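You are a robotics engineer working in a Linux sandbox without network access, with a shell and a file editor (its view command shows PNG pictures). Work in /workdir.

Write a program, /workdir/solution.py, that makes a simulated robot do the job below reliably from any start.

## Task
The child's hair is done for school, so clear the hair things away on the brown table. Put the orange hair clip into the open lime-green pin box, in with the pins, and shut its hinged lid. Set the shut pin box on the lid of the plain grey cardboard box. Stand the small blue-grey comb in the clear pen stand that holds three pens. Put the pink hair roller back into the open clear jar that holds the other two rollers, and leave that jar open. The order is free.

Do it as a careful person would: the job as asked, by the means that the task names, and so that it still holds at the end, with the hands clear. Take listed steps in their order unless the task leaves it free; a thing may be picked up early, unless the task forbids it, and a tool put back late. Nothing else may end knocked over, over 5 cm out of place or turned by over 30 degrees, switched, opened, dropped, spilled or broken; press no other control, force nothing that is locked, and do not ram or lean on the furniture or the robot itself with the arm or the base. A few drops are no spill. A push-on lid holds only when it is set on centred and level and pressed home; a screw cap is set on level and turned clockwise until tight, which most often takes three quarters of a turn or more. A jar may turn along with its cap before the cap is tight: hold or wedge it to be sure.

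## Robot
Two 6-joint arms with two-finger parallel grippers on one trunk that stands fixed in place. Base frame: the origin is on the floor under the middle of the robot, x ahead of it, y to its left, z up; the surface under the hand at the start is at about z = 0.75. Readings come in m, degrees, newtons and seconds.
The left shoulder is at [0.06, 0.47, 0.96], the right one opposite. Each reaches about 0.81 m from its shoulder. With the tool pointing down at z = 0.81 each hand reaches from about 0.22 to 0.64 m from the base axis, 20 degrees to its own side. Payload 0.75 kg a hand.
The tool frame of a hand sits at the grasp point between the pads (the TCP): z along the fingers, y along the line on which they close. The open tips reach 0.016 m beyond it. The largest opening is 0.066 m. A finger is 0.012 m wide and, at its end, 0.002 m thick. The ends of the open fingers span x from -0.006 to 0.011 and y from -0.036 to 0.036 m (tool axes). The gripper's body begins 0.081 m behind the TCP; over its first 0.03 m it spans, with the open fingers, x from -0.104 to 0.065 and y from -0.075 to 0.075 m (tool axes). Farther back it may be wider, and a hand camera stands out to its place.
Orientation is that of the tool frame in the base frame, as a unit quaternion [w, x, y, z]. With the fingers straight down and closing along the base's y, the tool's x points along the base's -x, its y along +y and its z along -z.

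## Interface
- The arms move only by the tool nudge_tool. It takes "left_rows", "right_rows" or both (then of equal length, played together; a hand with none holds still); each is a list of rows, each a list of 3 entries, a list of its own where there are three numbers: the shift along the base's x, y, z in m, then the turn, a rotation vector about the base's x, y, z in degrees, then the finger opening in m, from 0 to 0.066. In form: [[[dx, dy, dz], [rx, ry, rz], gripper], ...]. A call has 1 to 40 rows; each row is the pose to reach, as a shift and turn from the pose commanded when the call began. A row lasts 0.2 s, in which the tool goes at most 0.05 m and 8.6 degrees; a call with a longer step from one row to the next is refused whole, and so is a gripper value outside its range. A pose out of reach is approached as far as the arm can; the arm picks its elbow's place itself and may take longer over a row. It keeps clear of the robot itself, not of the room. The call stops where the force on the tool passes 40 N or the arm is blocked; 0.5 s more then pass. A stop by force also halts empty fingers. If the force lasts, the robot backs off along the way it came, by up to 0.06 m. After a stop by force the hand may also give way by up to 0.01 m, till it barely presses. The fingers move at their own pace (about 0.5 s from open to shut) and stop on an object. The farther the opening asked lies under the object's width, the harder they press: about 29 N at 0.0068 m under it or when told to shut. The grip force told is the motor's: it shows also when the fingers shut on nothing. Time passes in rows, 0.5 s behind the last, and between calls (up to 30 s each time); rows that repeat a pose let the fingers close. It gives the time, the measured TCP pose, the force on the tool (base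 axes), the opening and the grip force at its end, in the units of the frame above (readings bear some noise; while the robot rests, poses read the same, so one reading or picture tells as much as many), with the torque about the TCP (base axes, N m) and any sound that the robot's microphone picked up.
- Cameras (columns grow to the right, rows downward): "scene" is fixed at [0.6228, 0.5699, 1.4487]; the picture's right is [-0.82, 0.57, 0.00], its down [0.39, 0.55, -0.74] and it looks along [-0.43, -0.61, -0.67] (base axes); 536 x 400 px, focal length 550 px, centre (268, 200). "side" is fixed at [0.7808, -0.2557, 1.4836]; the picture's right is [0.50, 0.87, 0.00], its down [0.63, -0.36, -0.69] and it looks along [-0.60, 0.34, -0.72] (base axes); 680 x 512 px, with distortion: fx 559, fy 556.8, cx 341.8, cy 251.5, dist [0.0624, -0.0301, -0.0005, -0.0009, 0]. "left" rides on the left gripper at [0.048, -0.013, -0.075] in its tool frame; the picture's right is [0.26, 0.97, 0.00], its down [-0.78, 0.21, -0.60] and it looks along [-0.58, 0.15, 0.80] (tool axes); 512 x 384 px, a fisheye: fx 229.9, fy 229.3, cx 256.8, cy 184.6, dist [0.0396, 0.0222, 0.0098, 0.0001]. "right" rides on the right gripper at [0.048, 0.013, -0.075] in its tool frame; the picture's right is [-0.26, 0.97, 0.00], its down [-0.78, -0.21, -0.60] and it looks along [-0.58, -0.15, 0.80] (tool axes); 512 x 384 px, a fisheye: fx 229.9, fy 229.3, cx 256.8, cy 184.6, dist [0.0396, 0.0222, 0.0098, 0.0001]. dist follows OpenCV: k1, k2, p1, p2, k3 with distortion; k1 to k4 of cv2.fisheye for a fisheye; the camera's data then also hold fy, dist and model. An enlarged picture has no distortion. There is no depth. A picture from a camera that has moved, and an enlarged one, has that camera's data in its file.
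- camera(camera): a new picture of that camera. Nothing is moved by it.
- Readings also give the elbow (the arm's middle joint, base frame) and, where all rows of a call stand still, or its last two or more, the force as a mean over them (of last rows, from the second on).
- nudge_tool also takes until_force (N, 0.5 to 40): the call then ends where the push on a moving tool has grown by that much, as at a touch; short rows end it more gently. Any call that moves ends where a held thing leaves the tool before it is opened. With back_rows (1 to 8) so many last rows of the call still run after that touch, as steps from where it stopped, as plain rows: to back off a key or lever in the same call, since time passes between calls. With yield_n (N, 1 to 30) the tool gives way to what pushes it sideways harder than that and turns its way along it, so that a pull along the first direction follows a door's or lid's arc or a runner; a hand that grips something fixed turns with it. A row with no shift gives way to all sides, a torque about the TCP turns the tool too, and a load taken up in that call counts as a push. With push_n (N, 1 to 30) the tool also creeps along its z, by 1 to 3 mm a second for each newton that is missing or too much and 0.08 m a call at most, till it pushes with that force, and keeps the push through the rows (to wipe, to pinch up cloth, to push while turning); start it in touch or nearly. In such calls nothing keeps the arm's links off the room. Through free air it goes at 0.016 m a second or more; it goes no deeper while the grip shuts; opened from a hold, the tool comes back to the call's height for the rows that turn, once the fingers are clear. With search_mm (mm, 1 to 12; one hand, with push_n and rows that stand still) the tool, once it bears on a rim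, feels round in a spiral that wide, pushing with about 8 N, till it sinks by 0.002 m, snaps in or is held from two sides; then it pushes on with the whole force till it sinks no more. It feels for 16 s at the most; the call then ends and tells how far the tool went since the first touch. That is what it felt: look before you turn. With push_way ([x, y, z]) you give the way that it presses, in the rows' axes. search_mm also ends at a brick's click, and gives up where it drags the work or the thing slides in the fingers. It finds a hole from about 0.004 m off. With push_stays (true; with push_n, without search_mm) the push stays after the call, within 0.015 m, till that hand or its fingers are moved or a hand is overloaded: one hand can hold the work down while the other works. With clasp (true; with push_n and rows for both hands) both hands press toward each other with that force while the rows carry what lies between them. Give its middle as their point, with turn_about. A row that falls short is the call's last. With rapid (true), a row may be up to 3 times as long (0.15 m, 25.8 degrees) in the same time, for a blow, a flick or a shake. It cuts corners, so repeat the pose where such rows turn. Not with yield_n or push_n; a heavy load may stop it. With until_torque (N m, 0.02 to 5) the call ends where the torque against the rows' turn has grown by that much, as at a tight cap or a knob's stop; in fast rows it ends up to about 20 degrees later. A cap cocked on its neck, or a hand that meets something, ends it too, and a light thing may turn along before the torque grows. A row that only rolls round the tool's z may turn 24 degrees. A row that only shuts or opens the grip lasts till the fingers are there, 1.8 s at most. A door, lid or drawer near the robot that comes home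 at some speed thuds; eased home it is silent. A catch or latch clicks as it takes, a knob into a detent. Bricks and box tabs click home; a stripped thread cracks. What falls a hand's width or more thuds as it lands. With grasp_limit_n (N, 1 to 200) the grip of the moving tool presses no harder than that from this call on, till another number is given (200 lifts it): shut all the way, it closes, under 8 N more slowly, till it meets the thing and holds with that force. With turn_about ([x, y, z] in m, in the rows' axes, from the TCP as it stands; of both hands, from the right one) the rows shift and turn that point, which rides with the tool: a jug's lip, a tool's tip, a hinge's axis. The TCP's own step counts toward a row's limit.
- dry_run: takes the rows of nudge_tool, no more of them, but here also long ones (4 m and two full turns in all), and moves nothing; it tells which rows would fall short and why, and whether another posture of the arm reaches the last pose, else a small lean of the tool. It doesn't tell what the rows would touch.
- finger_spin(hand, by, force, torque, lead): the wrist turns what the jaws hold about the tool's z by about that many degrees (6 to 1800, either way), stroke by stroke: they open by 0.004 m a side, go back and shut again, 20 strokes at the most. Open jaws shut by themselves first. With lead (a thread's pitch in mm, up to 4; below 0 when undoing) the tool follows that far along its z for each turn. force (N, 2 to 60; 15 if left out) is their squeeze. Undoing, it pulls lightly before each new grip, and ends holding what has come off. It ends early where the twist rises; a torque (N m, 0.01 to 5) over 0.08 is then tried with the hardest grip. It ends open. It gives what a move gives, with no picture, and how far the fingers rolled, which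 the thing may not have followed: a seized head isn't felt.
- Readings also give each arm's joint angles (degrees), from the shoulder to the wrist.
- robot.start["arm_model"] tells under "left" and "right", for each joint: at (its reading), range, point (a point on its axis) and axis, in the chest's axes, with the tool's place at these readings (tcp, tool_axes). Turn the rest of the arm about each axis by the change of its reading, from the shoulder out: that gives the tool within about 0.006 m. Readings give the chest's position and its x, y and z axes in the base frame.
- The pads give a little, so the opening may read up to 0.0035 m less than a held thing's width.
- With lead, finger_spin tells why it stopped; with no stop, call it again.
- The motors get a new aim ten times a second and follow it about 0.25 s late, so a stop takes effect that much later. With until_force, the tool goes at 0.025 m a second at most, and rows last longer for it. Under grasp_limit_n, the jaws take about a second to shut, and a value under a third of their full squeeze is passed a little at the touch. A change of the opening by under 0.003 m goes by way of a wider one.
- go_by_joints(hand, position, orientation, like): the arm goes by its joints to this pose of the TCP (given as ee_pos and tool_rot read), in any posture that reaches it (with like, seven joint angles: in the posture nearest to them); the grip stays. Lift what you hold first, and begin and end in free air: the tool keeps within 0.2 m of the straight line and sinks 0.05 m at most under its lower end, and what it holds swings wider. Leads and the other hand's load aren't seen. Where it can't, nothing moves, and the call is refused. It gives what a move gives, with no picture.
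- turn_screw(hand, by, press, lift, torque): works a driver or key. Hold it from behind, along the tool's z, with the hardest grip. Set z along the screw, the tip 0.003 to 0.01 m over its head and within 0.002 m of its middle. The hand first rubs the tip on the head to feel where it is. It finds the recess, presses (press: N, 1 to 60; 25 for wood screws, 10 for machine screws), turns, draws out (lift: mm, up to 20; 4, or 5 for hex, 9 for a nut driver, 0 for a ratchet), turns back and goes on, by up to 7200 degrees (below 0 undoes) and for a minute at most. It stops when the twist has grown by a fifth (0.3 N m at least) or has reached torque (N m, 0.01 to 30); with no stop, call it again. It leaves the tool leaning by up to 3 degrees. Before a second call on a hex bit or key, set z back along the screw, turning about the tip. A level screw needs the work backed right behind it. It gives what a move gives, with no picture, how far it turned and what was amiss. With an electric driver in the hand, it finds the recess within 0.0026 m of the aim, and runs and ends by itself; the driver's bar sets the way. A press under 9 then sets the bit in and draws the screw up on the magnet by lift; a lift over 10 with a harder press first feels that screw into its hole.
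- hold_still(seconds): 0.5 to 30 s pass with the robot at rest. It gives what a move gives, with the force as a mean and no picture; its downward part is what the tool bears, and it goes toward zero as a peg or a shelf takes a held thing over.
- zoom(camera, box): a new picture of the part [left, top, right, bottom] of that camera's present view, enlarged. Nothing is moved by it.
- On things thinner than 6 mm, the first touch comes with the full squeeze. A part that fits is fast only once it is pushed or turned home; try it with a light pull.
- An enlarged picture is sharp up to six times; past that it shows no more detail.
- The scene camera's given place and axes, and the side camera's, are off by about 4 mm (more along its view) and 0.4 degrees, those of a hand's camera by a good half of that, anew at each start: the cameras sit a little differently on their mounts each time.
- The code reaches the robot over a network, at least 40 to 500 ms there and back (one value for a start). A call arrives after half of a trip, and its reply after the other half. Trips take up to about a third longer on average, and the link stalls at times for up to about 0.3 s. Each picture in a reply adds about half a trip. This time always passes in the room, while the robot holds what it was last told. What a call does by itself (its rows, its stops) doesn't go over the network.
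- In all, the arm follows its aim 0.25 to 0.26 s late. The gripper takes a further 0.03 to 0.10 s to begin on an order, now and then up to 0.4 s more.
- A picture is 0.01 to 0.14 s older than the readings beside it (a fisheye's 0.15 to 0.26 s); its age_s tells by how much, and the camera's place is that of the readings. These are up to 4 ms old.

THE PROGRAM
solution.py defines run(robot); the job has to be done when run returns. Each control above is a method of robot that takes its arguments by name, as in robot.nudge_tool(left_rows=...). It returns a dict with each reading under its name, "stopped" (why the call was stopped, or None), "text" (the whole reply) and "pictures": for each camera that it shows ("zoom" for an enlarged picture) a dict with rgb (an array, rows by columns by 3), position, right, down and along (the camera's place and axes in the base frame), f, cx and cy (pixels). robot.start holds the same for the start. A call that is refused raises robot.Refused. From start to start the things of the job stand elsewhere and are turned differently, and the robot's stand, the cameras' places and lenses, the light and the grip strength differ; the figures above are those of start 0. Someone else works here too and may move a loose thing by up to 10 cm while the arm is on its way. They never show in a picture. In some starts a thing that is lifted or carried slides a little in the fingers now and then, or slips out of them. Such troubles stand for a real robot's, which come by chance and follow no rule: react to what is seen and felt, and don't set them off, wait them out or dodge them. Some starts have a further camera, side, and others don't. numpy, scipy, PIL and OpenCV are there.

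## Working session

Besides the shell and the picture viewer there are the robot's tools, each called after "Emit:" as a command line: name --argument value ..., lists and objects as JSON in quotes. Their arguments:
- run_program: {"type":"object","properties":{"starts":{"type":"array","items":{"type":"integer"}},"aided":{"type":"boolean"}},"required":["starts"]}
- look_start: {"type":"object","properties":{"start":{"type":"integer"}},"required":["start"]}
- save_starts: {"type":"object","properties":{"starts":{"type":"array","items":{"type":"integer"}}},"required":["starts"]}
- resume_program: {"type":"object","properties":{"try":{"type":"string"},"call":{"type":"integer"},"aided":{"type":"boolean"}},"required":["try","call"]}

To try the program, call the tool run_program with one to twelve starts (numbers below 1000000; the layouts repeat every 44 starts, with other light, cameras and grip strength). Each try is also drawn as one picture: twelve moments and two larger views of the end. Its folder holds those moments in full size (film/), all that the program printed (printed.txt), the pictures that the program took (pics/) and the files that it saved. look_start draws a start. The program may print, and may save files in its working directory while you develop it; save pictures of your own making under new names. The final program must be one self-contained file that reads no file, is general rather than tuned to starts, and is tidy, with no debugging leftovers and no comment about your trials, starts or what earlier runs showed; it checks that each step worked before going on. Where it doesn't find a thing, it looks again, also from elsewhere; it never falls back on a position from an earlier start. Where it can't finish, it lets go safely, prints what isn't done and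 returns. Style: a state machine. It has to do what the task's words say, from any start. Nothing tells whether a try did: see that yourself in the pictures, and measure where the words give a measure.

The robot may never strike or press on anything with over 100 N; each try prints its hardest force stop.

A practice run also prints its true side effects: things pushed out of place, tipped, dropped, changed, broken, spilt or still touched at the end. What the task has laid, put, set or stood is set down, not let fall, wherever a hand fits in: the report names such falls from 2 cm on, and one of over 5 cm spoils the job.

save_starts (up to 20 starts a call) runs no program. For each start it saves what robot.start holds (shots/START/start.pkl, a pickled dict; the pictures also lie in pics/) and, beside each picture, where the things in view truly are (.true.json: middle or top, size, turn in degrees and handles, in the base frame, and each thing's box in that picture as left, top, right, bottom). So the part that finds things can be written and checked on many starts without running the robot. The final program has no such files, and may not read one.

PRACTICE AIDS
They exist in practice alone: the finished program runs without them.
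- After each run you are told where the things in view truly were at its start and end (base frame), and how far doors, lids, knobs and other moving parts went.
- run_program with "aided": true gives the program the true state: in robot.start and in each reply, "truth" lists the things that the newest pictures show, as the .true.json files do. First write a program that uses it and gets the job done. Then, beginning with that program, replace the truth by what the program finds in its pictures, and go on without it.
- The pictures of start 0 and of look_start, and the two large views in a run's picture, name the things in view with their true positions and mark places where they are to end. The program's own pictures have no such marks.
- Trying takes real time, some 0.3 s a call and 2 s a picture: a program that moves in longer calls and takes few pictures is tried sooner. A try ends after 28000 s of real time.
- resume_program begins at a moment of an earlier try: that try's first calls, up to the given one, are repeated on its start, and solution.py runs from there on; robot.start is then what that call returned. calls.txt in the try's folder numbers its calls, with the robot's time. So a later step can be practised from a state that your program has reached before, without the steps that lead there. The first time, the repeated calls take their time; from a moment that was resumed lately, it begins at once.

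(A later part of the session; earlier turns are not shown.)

Emit:
run_program --starts '[25,26,28,29,31,32,34,36]' --aided true

```text
start 25: the program ran to its end; ended at 470 s after 223 calls; force stops 0; side effects: none; picture: runs/034_start25/film.png
truly, at the start (base frame, m): orange hair clip middle [0.617, -0.232, 0.751], turned 83.0 degrees; pin box middle [0.552, -0.139, 0.76], turned 26.0 degrees; pin box lid middle [0.534, -0.103, 0.799], turned to 101.1 degrees (shut 0.0, open 115.0); gift box lid middle [0.636, 0.127, 0.811], turned -45.0 degrees; fine comb middle [0.319, 0.036, 0.751], turned -45.0 degrees; pen stand middle [0.417, 0.177, 0.788], turned -45.0 degrees; hair roller middle [0.45, -0.018, 0.78], turned 105.0 degrees; roller jar middle [0.495, 0.071, 0.794], turned -45.0 degrees; pen middle [0.408, 0.176, 0.812], turned -42.0 degrees; pen middle [0.431, 0.153, 0.811], turned -46.0 degrees; pen middle [0.416, 0.192, 0.808], turned -44.0 degrees; hair roller middle [0.48, 0.075, 0.784], turned -100.0 degrees; hair roller middle [0.506, 0.081, 0.784], turned -100.0 degrees; charging plug middle [0.48, 0.261, 0.753], turned -174.0 degrees
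truly, at the end (base frame, m): orange hair clip middle [0.641, 0.123, 0.82], turned 28.0 degrees; pin box middle [0.64, 0.124, 0.823], turned -15.0 degrees; pin box lid middle [0.64, 0.124, 0.837], turned to -0.0 degrees (shut 0.0, open 115.0); gift box lid middle [0.637, 0.127, 0.811], turned -45.0 degrees; fine comb middle [0.413, 0.161, 0.805], turned -44.0 degrees; pen stand middle [0.417, 0.177, 0.788], turned -45.0 degrees; hair roller middle [0.501, 0.061, 0.784], turned 120.0 degrees; roller jar middle [0.495, 0.071, 0.794], turned -45.0 degrees; folded notice middle [0.339, 0.401, 0.765], its own corners [[0.305, 0.317, 0.75], [0.331, 0.32, 0.807], [0.314, 0.479, 0.807], [0.288, 0.476, 0.75]], 53% lying open; phone middle [0.455, 0.388, 0.754], turned -174.0 degrees; pen middle [0.416, 0.192, 0.808], turned -44.0 degrees; pen middle [0.408, 0.176, 0.813], turned -41.0 degrees; charging plug middle [0.48, 0.261, 0.753], turned -174.0 degrees; pen middle [0.432, 0.153, 0.812], turned -46.0 degrees; right wardrobe door middle [0.035, 0.846, 1.019], turned to 0.0 degrees (shut 0.0, open 88.0)
truly, parts that move: pin box lid turns from 0 (shut) to 115 (open) degrees: 101.1 at the start, -0 to 101.1 on the way, -0 at the end; right wardrobe door turns from 0 (shut) to 88 (open) degrees: 0 at the start, 0 to 0 on the way, 0 at the end; orange hair clip jaw turns from 0 (shut) to 26 (open) degrees: -0 at the start, -0 to -0 on the way, -0 at the end

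start 26: the program ran to its end; ended at 455 s after 223 calls; force stops 0; side effects: none; picture: runs/034_start26/film.png
truly, at the start (base frame, m): orange hair clip middle [0.539, -0.113, 0.751], turned 132.0 degrees; pin box middle [0.574, -0.046, 0.76], turned 78.0 degrees; pin box lid middle [0.535, -0.038, 0.799], turned to 101.1 degrees (shut 0.0, open 115.0); gift box lid middle [0.636, 0.127, 0.811], turned -45.0 degrees; fine comb middle [0.319, 0.036, 0.751], turned -45.0 degrees; pen stand middle [0.417, 0.177, 0.788], turned -45.0 degrees; hair roller middle [0.515, -0.001, 0.78], turned -5.0 degrees; roller jar middle [0.495, 0.071, 0.794], turned -45.0 degrees; pen middle [0.408, 0.176, 0.812], turned -42.0 degrees; pen middle [0.431, 0.153, 0.811], turned -46.0 degrees; pen middle [0.416, 0.192, 0.808], turned -44.0 degrees; hair roller middle [0.48, 0.075, 0.784], turned -100.0 degrees; hair roller middle [0.506, 0.081, 0.784], turned -100.0 degrees; charging plug middle [0.48, 0.261, 0.753], turned -174.0 degrees; orange hair clip jaw middle [0.537, -0.111, 0.758], turned to -0.0 degrees (shut 0.0, open 26.0); folded notice middle [0.339, 0.401, 0.765], its own corners [[0.305, 0.317, 0.75], [0.331, 0.32, 0.807], [0.314, 0.479, 0.807], [0.288, 0.476, 0.75]], 53% lying open
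truly, at the end (base frame, m): orange hair clip middle [0.638, 0.124, 0.82], turned -173.0 degrees; pin box middle [0.637, 0.127, 0.823], turned 137.0 degrees; pin box lid middle [0.638, 0.127, 0.837], turned to -0.0 degrees (shut 0.0, open 115.0); gift box lid middle [0.637, 0.127, 0.811], turned -45.0 degrees; fine comb middle [0.41, 0.162, 0.801], turned -44.0 degrees; pen stand middle [0.417, 0.177, 0.788], turned -45.0 degrees; hair roller middle [0.501, 0.056, 0.784], turned -5.0 degrees; roller jar middle [0.495, 0.072, 0.794], turned -45.0 degrees; folded notice middle [0.339, 0.401, 0.765], its own corners [[0.305, 0.317, 0.75], [0.331, 0.32, 0.807], [0.314, 0.479, 0.807], [0.288, 0.476, 0.75]], 53% lying open; phone middle [0.455, 0.388, 0.754], turned -174.0 degrees; pen middle [0.416, 0.192, 0.808], turned -44.0 degrees; pen middle [0.409, 0.177, 0.813], turned -41.0 degrees; charging plug middle [0.48, 0.261, 0.753], turned -174.0 degrees; pen middle [0.431, 0.153, 0.811], turned -45.0 degrees; right wardrobe door middle [0.035, 0.846, 1.019], turned to 0.0 degrees (shut 0.0, open 88.0)
truly, parts that move: pin box lid turns from 0 (shut) to 115 (open) degrees: 101.1 at the start, -0 to 101.1 on the way, -0 at the end; orange hair clip jaw turns from 0 (shut) to 26 (open) degrees: -0 at the start, -0 to -0 on the way, -0 at the end; right wardrobe door turns from 0 (shut) to 88 (open) degrees: 0 at the start, 0 to 0 on the way, 0 at the end

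start 28: the program ran to its end; ended at 551 s after 264 calls; force stops 0; side effects: none; picture: runs/034_start28/film.png
truly, at the start (base frame, m): orange hair clip middle [0.534, -0.105, 0.751], turned 51.0 degrees; pin box middle [0.425, -0.047, 0.76], turned -164.0 degrees; pin box lid middle [0.436, -0.085, 0.799], turned to 101.1 degrees (shut 0.0, open 115.0); gift box lid middle [0.566, 0.128, 0.811], turned -45.0 degrees; fine comb middle [0.248, 0.036, 0.751], turned -45.0 degrees; pen stand middle [0.346, 0.177, 0.788], turned -45.0 degrees; hair roller middle [0.51, -0.143, 0.78], turned -39.0 degrees; roller jar middle [0.424, 0.071, 0.794], turned -45.0 degrees; pen middle [0.36, 0.153, 0.811], turned -46.0 degrees; pen middle [0.337, 0.176, 0.812], turned -42.0 degrees; pen middle [0.345, 0.193, 0.808], turned -44.0 degrees; hair roller middle [0.409, 0.075, 0.784], turned -99.0 degrees; hair roller middle [0.435, 0.082, 0.784], turned -99.0 degrees; hair pin middle [0.421, -0.033, 0.755], turned -169.0 degrees; hair pin middle [0.425, -0.046, 0.755], turned -164.0 degrees; charging plug middle [0.409, 0.261, 0.753], turned -174.0 degrees
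truly, at the end (base frame, m): orange hair clip middle [0.568, 0.125, 0.82], turned -33.0 degrees; pin box middle [0.568, 0.126, 0.823], turned -165.0 degrees; pin box lid middle [0.568, 0.126, 0.837], turned to -0.0 degrees (shut 0.0, open 115.0); gift box lid middle [0.566, 0.127, 0.811], turned -45.0 degrees; fine comb middle [0.339, 0.162, 0.801], turned -44.0 degrees; pen stand middle [0.346, 0.176, 0.788], turned -45.0 degrees; hair roller middle [0.43, 0.058, 0.784], turned 21.0 degrees; roller jar middle [0.425, 0.071, 0.794], turned -45.0 degrees; folded notice middle [0.269, 0.401, 0.765], its own corners [[0.234, 0.317, 0.75], [0.26, 0.32, 0.807], [0.243, 0.479, 0.807], [0.218, 0.476, 0.75]], 53% lying open; phone middle [0.384, 0.388, 0.754], turned -174.0 degrees; pen middle [0.345, 0.192, 0.808], turned -45.0 degrees; charging plug middle [0.409, 0.261, 0.753], turned -174.0 degrees; pen middle [0.337, 0.176, 0.813], turned -41.0 degrees; pen middle [0.36, 0.152, 0.811], turned -45.0 degrees; trinket box lid middle [0.692, 0.5, 0.904], turned to -0.0 degrees (shut 0.0, open 105.0); trinket box middle [0.692, 0.5, 0.877], turned 9.0 degrees
truly, parts that move: pin box lid turns from 0 (shut) to 115 (open) degrees: 101.1 at the start, 0 to 101.1 on the way, -0 at the end; trinket box lid turns from 0 (shut) to 105 (open) degrees: -0 at the start, -0 to -0 on the way, -0 at the end; orange hair clip jaw turns from 0 (shut) to 26 (open) degrees: -0 at the start, -0 to -0 on the way, -0 at the end; radio tuning knob turns from 0 (shut) to 270 (open) degrees: 0 at the start, 0 to 0 on the way, 0 at the end; card wallet flap turns from 0 (shut) to 170 (open) degrees: -0 at the start, -0 to -0 on the way, -0 at the end; radio volume knob turns from 0 (shut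) to 270 (open) degrees: 0 at the start, 0 to 0 on the way, 0 at the end

start 29: the program ran to its end; ended at 495 s after 242 calls; force stops 0; side effects: none; picture: runs/034_start29/film.png
truly, at the start (base frame, m): orange hair clip middle [0.481, -0.134, 0.751], turned -78.0 degrees; pin box middle [0.441, -0.073, 0.76], turned -27.0 degrees; pin box lid middle [0.459, -0.038, 0.799], turned to 101.1 degrees (shut 0.0, open 115.0); gift box lid middle [0.601, 0.163, 0.811], turned -45.0 degrees; fine comb middle [0.284, 0.071, 0.751], turned -45.0 degrees; pen stand middle [0.382, 0.212, 0.788], turned -45.0 degrees; hair roller middle [0.496, 0.021, 0.78], turned 55.0 degrees; roller jar middle [0.46, 0.106, 0.794], turned -45.0 degrees; pen middle [0.373, 0.211, 0.812], turned -42.0 degrees; pen middle [0.396, 0.188, 0.811], turned -46.0 degrees; pen middle [0.381, 0.228, 0.808], turned -44.0 degrees; hair roller middle [0.445, 0.11, 0.784], turned -100.0 degrees; hair roller middle [0.471, 0.117, 0.784], turned -100.0 degrees; hair pin middle [0.435, -0.086, 0.755], turned -32.0 degrees; hair pin middle [0.441, -0.074, 0.755], turned -27.0 degrees; hair pin middle [0.448, -0.061, 0.755], turned -22.0 degrees
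truly, at the end (base frame, m): orange hair clip middle [0.608, 0.17, 0.82], turned -23.0 degrees; pin box middle [0.605, 0.163, 0.823], turned 14.0 degrees; pin box lid middle [0.605, 0.163, 0.837], turned to -0.0 degrees (shut 0.0, open 115.0); gift box lid middle [0.601, 0.163, 0.811], turned -45.0 degrees; fine comb middle [0.375, 0.198, 0.801], turned -44.0 degrees; pen stand middle [0.382, 0.212, 0.788], turned -45.0 degrees; hair roller middle [0.461, 0.092, 0.784], turned 55.0 degrees; roller jar middle [0.459, 0.106, 0.794], turned -44.0 degrees; folded notice middle [0.304, 0.436, 0.765], its own corners [[0.27, 0.352, 0.75], [0.295, 0.355, 0.807], [0.279, 0.514, 0.807], [0.253, 0.511, 0.75]], 53% lying open; phone middle [0.419, 0.423, 0.754], turned -174.0 degrees; pen middle [0.381, 0.228, 0.808], turned -44.0 degrees; pen middle [0.373, 0.212, 0.813], turned -41.0 degrees; charging plug middle [0.445, 0.296, 0.753], turned -174.0 degrees; pen middle [0.396, 0.188, 0.811], turned -46.0 degrees; radio tuning knob middle [0.662, 0.443, 0.777], turned to 0.0 degrees (shut 0.0, open 270.0)
truly, parts that move: pin box lid turns from 0 (shut) to 115 (open) degrees: 101.1 at the start, -0 to 101.1 on the way, -0 at the end; orange hair clip jaw turns from 0 (shut) to 26 (open) degrees: -0 at the start, -0 to -0 on the way, -0 at the end; radio tuning knob turns from 0 (shut) to 270 (open) degrees: 0 at the start, 0 to 0 on the way, 0 at the end

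start 31: the program ran to its end; ended at 501 s after 260 calls; force stops 0; side effects: none; picture: runs/034_start31/film.png
truly, at the start (base frame, m): orange hair clip middle [0.569, -0.183, 0.751], turned -113.0 degrees; pin box middle [0.51, -0.067, 0.76], turned 68.0 degrees; pin box lid middle [0.474, -0.052, 0.799], turned to 101.1 degrees (shut 0.0, open 115.0); gift box lid middle [0.601, 0.163, 0.811], turned -45.0 degrees; fine comb middle [0.284, 0.071, 0.751], turned -45.0 degrees; pen stand middle [0.382, 0.212, 0.788], turned -45.0 degrees; hair roller middle [0.41, 0.017, 0.78], turned 160.0 degrees; roller jar middle [0.46, 0.106, 0.794], turned -45.0 degrees; pen middle [0.396, 0.188, 0.811], turned -46.0 degrees; pen middle [0.373, 0.211, 0.812], turned -42.0 degrees; pen middle [0.381, 0.228, 0.808], turned -44.0 degrees; hair roller middle [0.445, 0.11, 0.784], turned -100.0 degrees; hair roller middle [0.471, 0.117, 0.784], turned -100.0 degrees; hair pin middle [0.498, -0.062, 0.755], turned 73.0 degrees; hair pin middle [0.511, -0.068, 0.755], turned 68.0 degrees; hair pin middle [0.524, -0.073, 0.755], turned 63.0 degrees
truly, at the end (base frame, m): orange hair clip middle [0.601, 0.158, 0.819], turned -59.0 degrees; pin box middle [0.604, 0.16, 0.823], turned 121.0 degrees; pin box lid middle [0.605, 0.16, 0.837], turned to -0.0 degrees (shut 0.0, open 115.0); gift box lid middle [0.601, 0.162, 0.811], turned -45.0 degrees; fine comb middle [0.379, 0.195, 0.807], turned -44.0 degrees; pen stand middle [0.382, 0.212, 0.788], turned -45.0 degrees; hair roller middle [0.464, 0.091, 0.784], turned 175.0 degrees; roller jar middle [0.46, 0.106, 0.794], turned -45.0 degrees; folded notice middle [0.304, 0.436, 0.765], its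 own corners [[0.27, 0.352, 0.75], [0.295, 0.355, 0.807], [0.279, 0.514, 0.807], [0.253, 0.511, 0.75]], 53% lying open; phone middle [0.419, 0.423, 0.754], turned -174.0 degrees; pen middle [0.381, 0.228, 0.808], turned -44.0 degrees; pen middle [0.373, 0.212, 0.813], turned -41.0 degrees; charging plug middle [0.445, 0.296, 0.753], turned -174.0 degrees; pen middle [0.396, 0.189, 0.812], turned -46.0 degrees; radio tuning knob middle [0.662, 0.443, 0.777], turned to 0.0 degrees (shut 0.0, open 270.0)
truly, parts that move: pin box lid turns from 0 (shut) to 115 (open) degrees: 101.1 at the start, 0 to 101.1 on the way, -0 at the end; orange hair clip jaw turns from 0 (shut) to 26 (open) degrees: -0 at the start, -0 to -0 on the way, -0 at the end; radio tuning knob turns from 0 (shut) to 270 (open) degrees: 0 at the start, 0 to 0 on the way, 0 at the end

start 32: the program ran to its end; ended at 595 s after 279 calls; force stops 0; side effects: none; picture: runs/034_start32/film.png
truly, at the start (base frame, m): orange hair clip middle [0.555, -0.24, 0.751], turned -153.0 degrees; pin box middle [0.592, -0.169, 0.76], turned -42.0 degrees; pin box lid middle [0.618, -0.14, 0.799], turned to 101.1 degrees (shut 0.0, open 115.0); gift box lid middle [0.636, 0.127, 0.811], turned -45.0 degrees; fine comb middle [0.319, 0.036, 0.751], turned -45.0 degrees; pen stand middle [0.417, 0.177, 0.788], turned -45.0 degrees; hair roller middle [0.511, -0.027, 0.78], turned 112.0 degrees; roller jar middle [0.495, 0.071, 0.794], turned -45.0 degrees; pen middle [0.431, 0.153, 0.811], turned -46.0 degrees; pen middle [0.408, 0.176, 0.812], turned -42.0 degrees; pen middle [0.416, 0.192, 0.808], turned -44.0 degrees; hair roller middle [0.48, 0.075, 0.784], turned -100.0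 degrees; hair roller middle [0.506, 0.081, 0.784], turned -100.0 degrees; charging plug middle [0.48, 0.261, 0.753], turned -174.0 degrees; orange hair clip jaw middle [0.553, -0.241, 0.758], turned to -0.0 degrees (shut 0.0, open 26.0); gift box middle [0.636, 0.127, 0.779], turned -45.0 degrees
truly, at the end (base frame, m): orange hair clip middle [0.644, 0.125, 0.82], turned -62.0 degrees; pin box middle [0.641, 0.123, 0.823], turned -16.0 degrees; pin box lid middle [0.641, 0.122, 0.837], turned to -0.0 degrees (shut 0.0, open 115.0); gift box lid middle [0.637, 0.127, 0.811], turned -45.0 degrees; fine comb middle [0.41, 0.162, 0.801], turned 136.0 degrees; pen stand middle [0.417, 0.177, 0.788], turned -45.0 degrees; hair roller middle [0.497, 0.058, 0.784], turned 97.0 degrees; roller jar middle [0.495, 0.071, 0.794], turned -46.0 degrees; folded notice middle [0.339, 0.401, 0.765], its own corners [[0.305, 0.317, 0.75], [0.331, 0.32, 0.807], [0.314, 0.479, 0.807], [0.288, 0.476, 0.75]], 53% lying open; phone middle [0.455, 0.388, 0.754], turned -174.0 degrees; pen middle [0.416, 0.192, 0.808], turned -44.0 degrees; pen middle [0.409, 0.177, 0.813], turned -40.0 degrees; charging plug middle [0.48, 0.261, 0.753], turned -174.0 degrees; pen middle [0.431, 0.153, 0.811], turned -45.0 degrees; right wardrobe door middle [0.035, 0.846, 1.019], turned to 0.0 degrees (shut 0.0, open 88.0)
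truly, parts that move: pin box lid turns from 0 (shut) to 115 (open) degrees: 101.1 at the start, 0 to 104.2 on the way, -0 at the end; orange hair clip jaw turns from 0 (shut) to 26 (open) degrees: -0 at the start, -0 to -0 on the way, -0 at the end; right wardrobe door turns from 0 (shut) to 88 (open) degrees: 0 at the start, 0 to 0 on the way, 0 at the end; radio tuning knob turns from 0 (shut) to 270 (open) degrees: 0 at the start, 0 to 0 on the way, 0 at the end

start 34: the program ran to its end; ended at 537 s after 264 calls; force stops 0; side effects: none; picture: runs/034_start34/film.png
truly, at the start (base frame, m): orange hair clip middle [0.592, -0.275, 0.751], turned 160.0 degrees; pin box middle [0.487, -0.017, 0.76], turned 152.0 degrees; pin box lid middle [0.468, -0.052, 0.799], turned to 101.1 degrees (shut 0.0, open 115.0); gift box lid middle [0.566, 0.127, 0.811], turned -45.0 degrees; fine comb middle [0.248, 0.036, 0.751], turned -45.0 degrees; pen stand middle [0.346, 0.177, 0.788], turned -45.0 degrees; hair roller middle [0.434, -0.088, 0.78], turned 100.0 degrees; roller jar middle [0.424, 0.071, 0.794], turned -45.0 degrees; pen middle [0.337, 0.176, 0.812], turned -42.0 degrees; pen middle [0.36, 0.153, 0.811], turned -46.0 degrees; pen middle [0.345, 0.192, 0.808], turned -44.0 degrees; hair roller middle [0.409, 0.075, 0.784], turned -100.0 degrees; hair roller middle [0.435, 0.081, 0.784], turned -100.0 degrees; charging plug middle [0.409, 0.261, 0.753], turned -174.0 degrees; folded notice middle [0.269, 0.401, 0.765], its own corners [[0.234, 0.317, 0.75], [0.26, 0.32, 0.807], [0.244, 0.479, 0.807], [0.218, 0.476, 0.75]], 53% lying open; phone middle [0.384, 0.388, 0.754], turned -174.0 degrees
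truly, at the end (base frame, m): orange hair clip middle [0.568, 0.126, 0.82], turned 148.0 degrees; pin box middle [0.568, 0.126, 0.823], turned -166.0 degrees; pin box lid middle [0.568, 0.126, 0.837], turned to -0.0 degrees (shut 0.0, open 115.0); gift box lid middle [0.566, 0.127, 0.811], turned -45.0 degrees; fine comb middle [0.339, 0.162, 0.801], turned -44.0 degrees; pen stand middle [0.346, 0.177, 0.788], turned -45.0 degrees; hair roller middle [0.431, 0.059, 0.784], turned 148.0 degrees; roller jar middle [0.427, 0.07, 0.794], turned -46.0 degrees; folded notice middle [0.269, 0.401, 0.765], its own corners [[0.234, 0.317, 0.75], [0.26, 0.32, 0.807], [0.244, 0.479, 0.807], [0.218, 0.476, 0.75]], 53% lying open; phone middle [0.384, 0.388, 0.754], turned -174.0 degrees; pen middle [0.345, 0.192, 0.808], turned -44.0 degrees; pen middle [0.338, 0.177, 0.813], turned -41.0 degrees; charging plug middle [0.409, 0.261, 0.753], turned -174.0 degrees; pen middle [0.361, 0.153, 0.812], turned -47.0 degrees; radio tuning knob middle [0.627, 0.407, 0.777], turned to 0.0 degrees (shut 0.0, open 270.0); trinket box lid middle [0.692, 0.5, 0.904], turned to -0.0 degrees (shut 0.0, open 105.0)
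truly, parts that move: pin box lid turns from 0 (shut) to 115 (open) degrees: 101.1 at the start, -0 to 102.8 on the way, -0 at the end; radio tuning knob turns from 0 (shut) to 270 (open) degrees: 0 at the start, 0 to 0 on the way, 0 at the end; trinket box lid turns from 0 (shut) to 105 (open) degrees: -0 at the start, -0 to -0 on the way, -0 at the end; orange hair clip jaw turns from 0 (shut) to 26 (open) degrees: -0 at the start, -0 to -0 on the way, -0 at the end; card wallet flap turns from 0 (shut) to 170 (open) degrees: -0 at the start, -0 to -0 on the way, -0 at the end

start 36: the program ran to its end; ended at 491 s after 263 calls; force stops 0; side effects: none; picture: runs/034_start36/film.png
truly, at the start (base frame, m): orange hair clip middle [0.599, -0.198, 0.751], turned -159.0 degrees; pin box middle [0.522, -0.093, 0.76], turned 47.0 degrees; pin box lid middle [0.493, -0.066, 0.799], turned to 101.1 degrees (shut 0.0, open 115.0); gift box lid middle [0.566, 0.128, 0.811], turned -45.0 degrees; fine comb middle [0.248, 0.036, 0.751], turned -45.0 degrees; pen stand middle [0.346, 0.177, 0.788], turned -45.0 degrees; hair roller middle [0.46, -0.157, 0.78], turned -20.0 degrees; roller jar middle [0.424, 0.071, 0.794], turned -45.0 degrees; pen middle [0.36, 0.153, 0.811], turned -46.0 degrees; pen middle [0.337, 0.176, 0.812], turned -42.0 degrees; pen middle [0.345, 0.193, 0.808], turned -44.0 degrees; hair roller middle [0.409, 0.075, 0.784], turned -99.0 degrees; hair roller middle [0.435, 0.082, 0.784], turned -99.0 degrees; charging plug middle [0.409, 0.261, 0.753], turned -174.0 degrees; gift box middle [0.566, 0.128, 0.779], turned -45.0 degrees; hair pin middle [0.512, -0.084, 0.755], turned 52.0 degrees
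truly, at the end (base frame, m): orange hair clip middle [0.567, 0.126, 0.82], turned 59.0 degrees; pin box middle [0.569, 0.126, 0.823], turned -166.0 degrees; pin box lid middle [0.569, 0.127, 0.837], turned to -0.0 degrees (shut 0.0, open 115.0); gift box lid middle [0.566, 0.127, 0.811], turned -45.0 degrees; fine comb middle [0.343, 0.16, 0.807], turned -44.0 degrees; pen stand middle [0.346, 0.177, 0.788], turned -45.0 degrees; hair roller middle [0.43, 0.055, 0.784], turned -6.0 degrees; roller jar middle [0.425, 0.07, 0.794], turned -46.0 degrees; folded notice middle [0.269, 0.401, 0.765], its own corners [[0.234, 0.317, 0.75], [0.26, 0.32, 0.807], [0.243, 0.479, 0.807], [0.218, 0.476, 0.75]], 53% lying open; phone middle [0.384, 0.388, 0.754], turned -174.0 degrees; pen middle [0.345, 0.193, 0.808], turned -44.0 degrees; charging plug middle [0.409, 0.261, 0.753], turned -174.0 degrees; pen middle [0.337, 0.176, 0.813], turned -41.0 degrees; pen middle [0.361, 0.153, 0.812], turned -46.0 degrees; trinket box lid middle [0.692, 0.5, 0.904], turned to -0.0 degrees (shut 0.0, open 105.0); radio tuning knob middle [0.627, 0.407, 0.777], turned to 0.0 degrees (shut 0.0, open 270.0)
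truly, parts that move: pin box lid turns from 0 (shut) to 115 (open) degrees: 101.1 at the start, 0 to 101.1 on the way, -0 at the end; radio tuning knob turns from 0 (shut) to 270 (open) degrees: 0 at the start, 0 to 0 on the way, 0 at the end; trinket box lid turns from 0 (shut) to 105 (open) degrees: -0 at the start, -0 to -0 on the way, -0 at the end; orange hair clip jaw turns from 0 (shut) to 26 (open) degrees: -0 at the start, -0 to -0 on the way, -0 at the end; card wallet flap turns from 0 (shut) to 170 (open) degrees: -0 at the start, -0 to -0 on the way, -0 at the end
```

```bash
cd /workdir/dev; python3 rep.py 34 | cut -c1-200
```

```text
##### 034_start25
  roller>jar l6.0 | comb>stand l3.1 | clip>pin r2.9 | pin box>lid r1.2
      follow pin box #148 [ 3.3 -4.9] -0.8° q0.50 lid -1.3
  pin box> r9.3 | pin box>grey l4.8
      lowered #213 err [ 2.8 -1.5 1. ] 0.8°
      real 376 s, cpu 45 s, calls 224 looks 11F 75 166 197F 199 219
##### 034_start26
  roller>jar l7.6 | comb>stand l3.0 | clip>pin r7.8 | pin box>lid r0.9
      follow pin box #151 [4.5 0.1] 0.2° q0.45 lid -2.2
  pin box> r9.7 | pin box>grey l5.2
      follow pin box #192 [-0.2 1.6] -0.7° q0.21 lid 0.0
      real 367 s, cpu 44 s, calls 224 looks 11F 31 76 192 199F 201
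##### 034_start28
  roller> r9.1 | roller>jar l5.2 | comb>stand l3.3 | clip>pin r3.7
      >> #148-149 orange hair clip [ 5. -5. 1.] yaw 51.0 50.0 tilt 2
  pin box>lid r0.4
      follow pin box #189 [-1.1 5.7] -0.4° q0.48 lid 0.8
  pin box> r8.8 | pin box>grey l4.7
      real 419 s, cpu 56 s, calls 265 looks 105 113F 207F 237 244
##### 034_start29
  roller>jar l5.7 | comb>stand l2.9 | clip>pin r2.6
      lowered #111 err [2.9 0.8 0.2] 0.7°
      hold #116 SLID 11.2 q 0.19 0.22 0.30 [-1.3 1.4 1.6] 3.6°
  pin box>lid l2.9 | pin box>lid r0.2 | pin box>lid r0.2
      follow pin box #199 [3.1 3. ] 0.0° q0.46 lid 1.2
  pin box>grey l4.9
      lowered #232 err [ 3.3 -0.7 -0.2] 1.0°
      real 375 s, cpu 44 s, calls 243 looks 12F 215F
##### 034_start31
  roller>jar l5.2 | comb>stand l2.8 | clip>pin r2.8
      >> #104-105 orange hair clip [ 12. -51. 0.] yaw -113.0 -122.0 tilt 0
      >> #105-106 orange hair clip [ 4. -15. 0.] yaw -122.0 -123.0 tilt 0
      follow clip #107 LOST [0. 0.] 0.0° q0.64
      follow clip #108 LOST [0. 0.] 0.0° q0.64
      Trouble: the clip is no longer where it was
      follow clip #129 [ 15.5 -65.8] -10.9° q0.69
      pin box (505,-64) 68° q0.47 | grey box (595,168) 45° q0.47 | jar (453,110) 0° q0.45 | stand (375,217) 45° q0.44 | clip (580,-245) 57° q0.69
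  clip>pin r3.6 | pin box>lid r0.6
      follow pin box #181 [ 4.1 -2. ] 0.2° q0.51 lid 0.8
  pin box> r8.5
      lowered #206 err [ 1.3 3.1 -0.8] 0.7°
  pin box>grey l4.6
      lowered #249 err [ 3.6 -2.1 -1.1] 1.2°
      real 394 s, cpu 52 s, calls 261 looks 11F 70 77 121F
##### 034_start32
  roller>jar l6.8 | comb>stand l3.1
      >> #69-70 fine comb [ 73. -26. 0.] yaw -45.0 -43.0 tilt 90
      follow comb #71 [ 69.2 -25.5] 1.3° q0.46
  comb>stand r3.6
      follow comb #77 [ 6. -1.2] 0.1° q0.56
  comb>stand r3.6
      !! stopped 93 stopped in row 6 (right hand): the held thing left the tool; the commanded e79
      Trouble: the right arm stopped: stopped in row 6 (right hand): the held thing left the tool; the commanded pose is now the measured one
      pin box (597,-174) -43° q0.49 | grey box (643,122) 45° q0.45 | jar (502,66) 0° q0.50 | stand (425,173) 45° q0.45 | comb (405,7) 46° q0.49 | clip (560,
  comb>stand r3.6 | pin box> r6.8 | clip>pin r3.1 | pin box>lid l1.4 | pin box>grey l4.8
      real 457 s, cpu 69 s, calls 280 looks 11F 106F 254
##### 034_start34
  roller> r8.6 | roller>jar l5.3 | comb>stand l2.8 | pin box> r8.3 | clip>pin r3.0 | pin box>lid r0.6
      follow pin box #225 [3.5 4.1] -0.3° q0.49 lid 0.8
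  pin box>grey l4.7
      real 439 s, cpu 68 s, calls 265 looks 
##### 034_start36
  roller> r8.6 | roller>jar l5.3 | comb>stand l2.9
      follow comb #99 [-1.6 -0.9] 0.1° q0.21
  clip>pin r3.5 | pin box>lid r0.4 | pin box> r9.1 | pin box>grey l4.7
      real 403 s, cpu 55 s, calls 264 looks 
```

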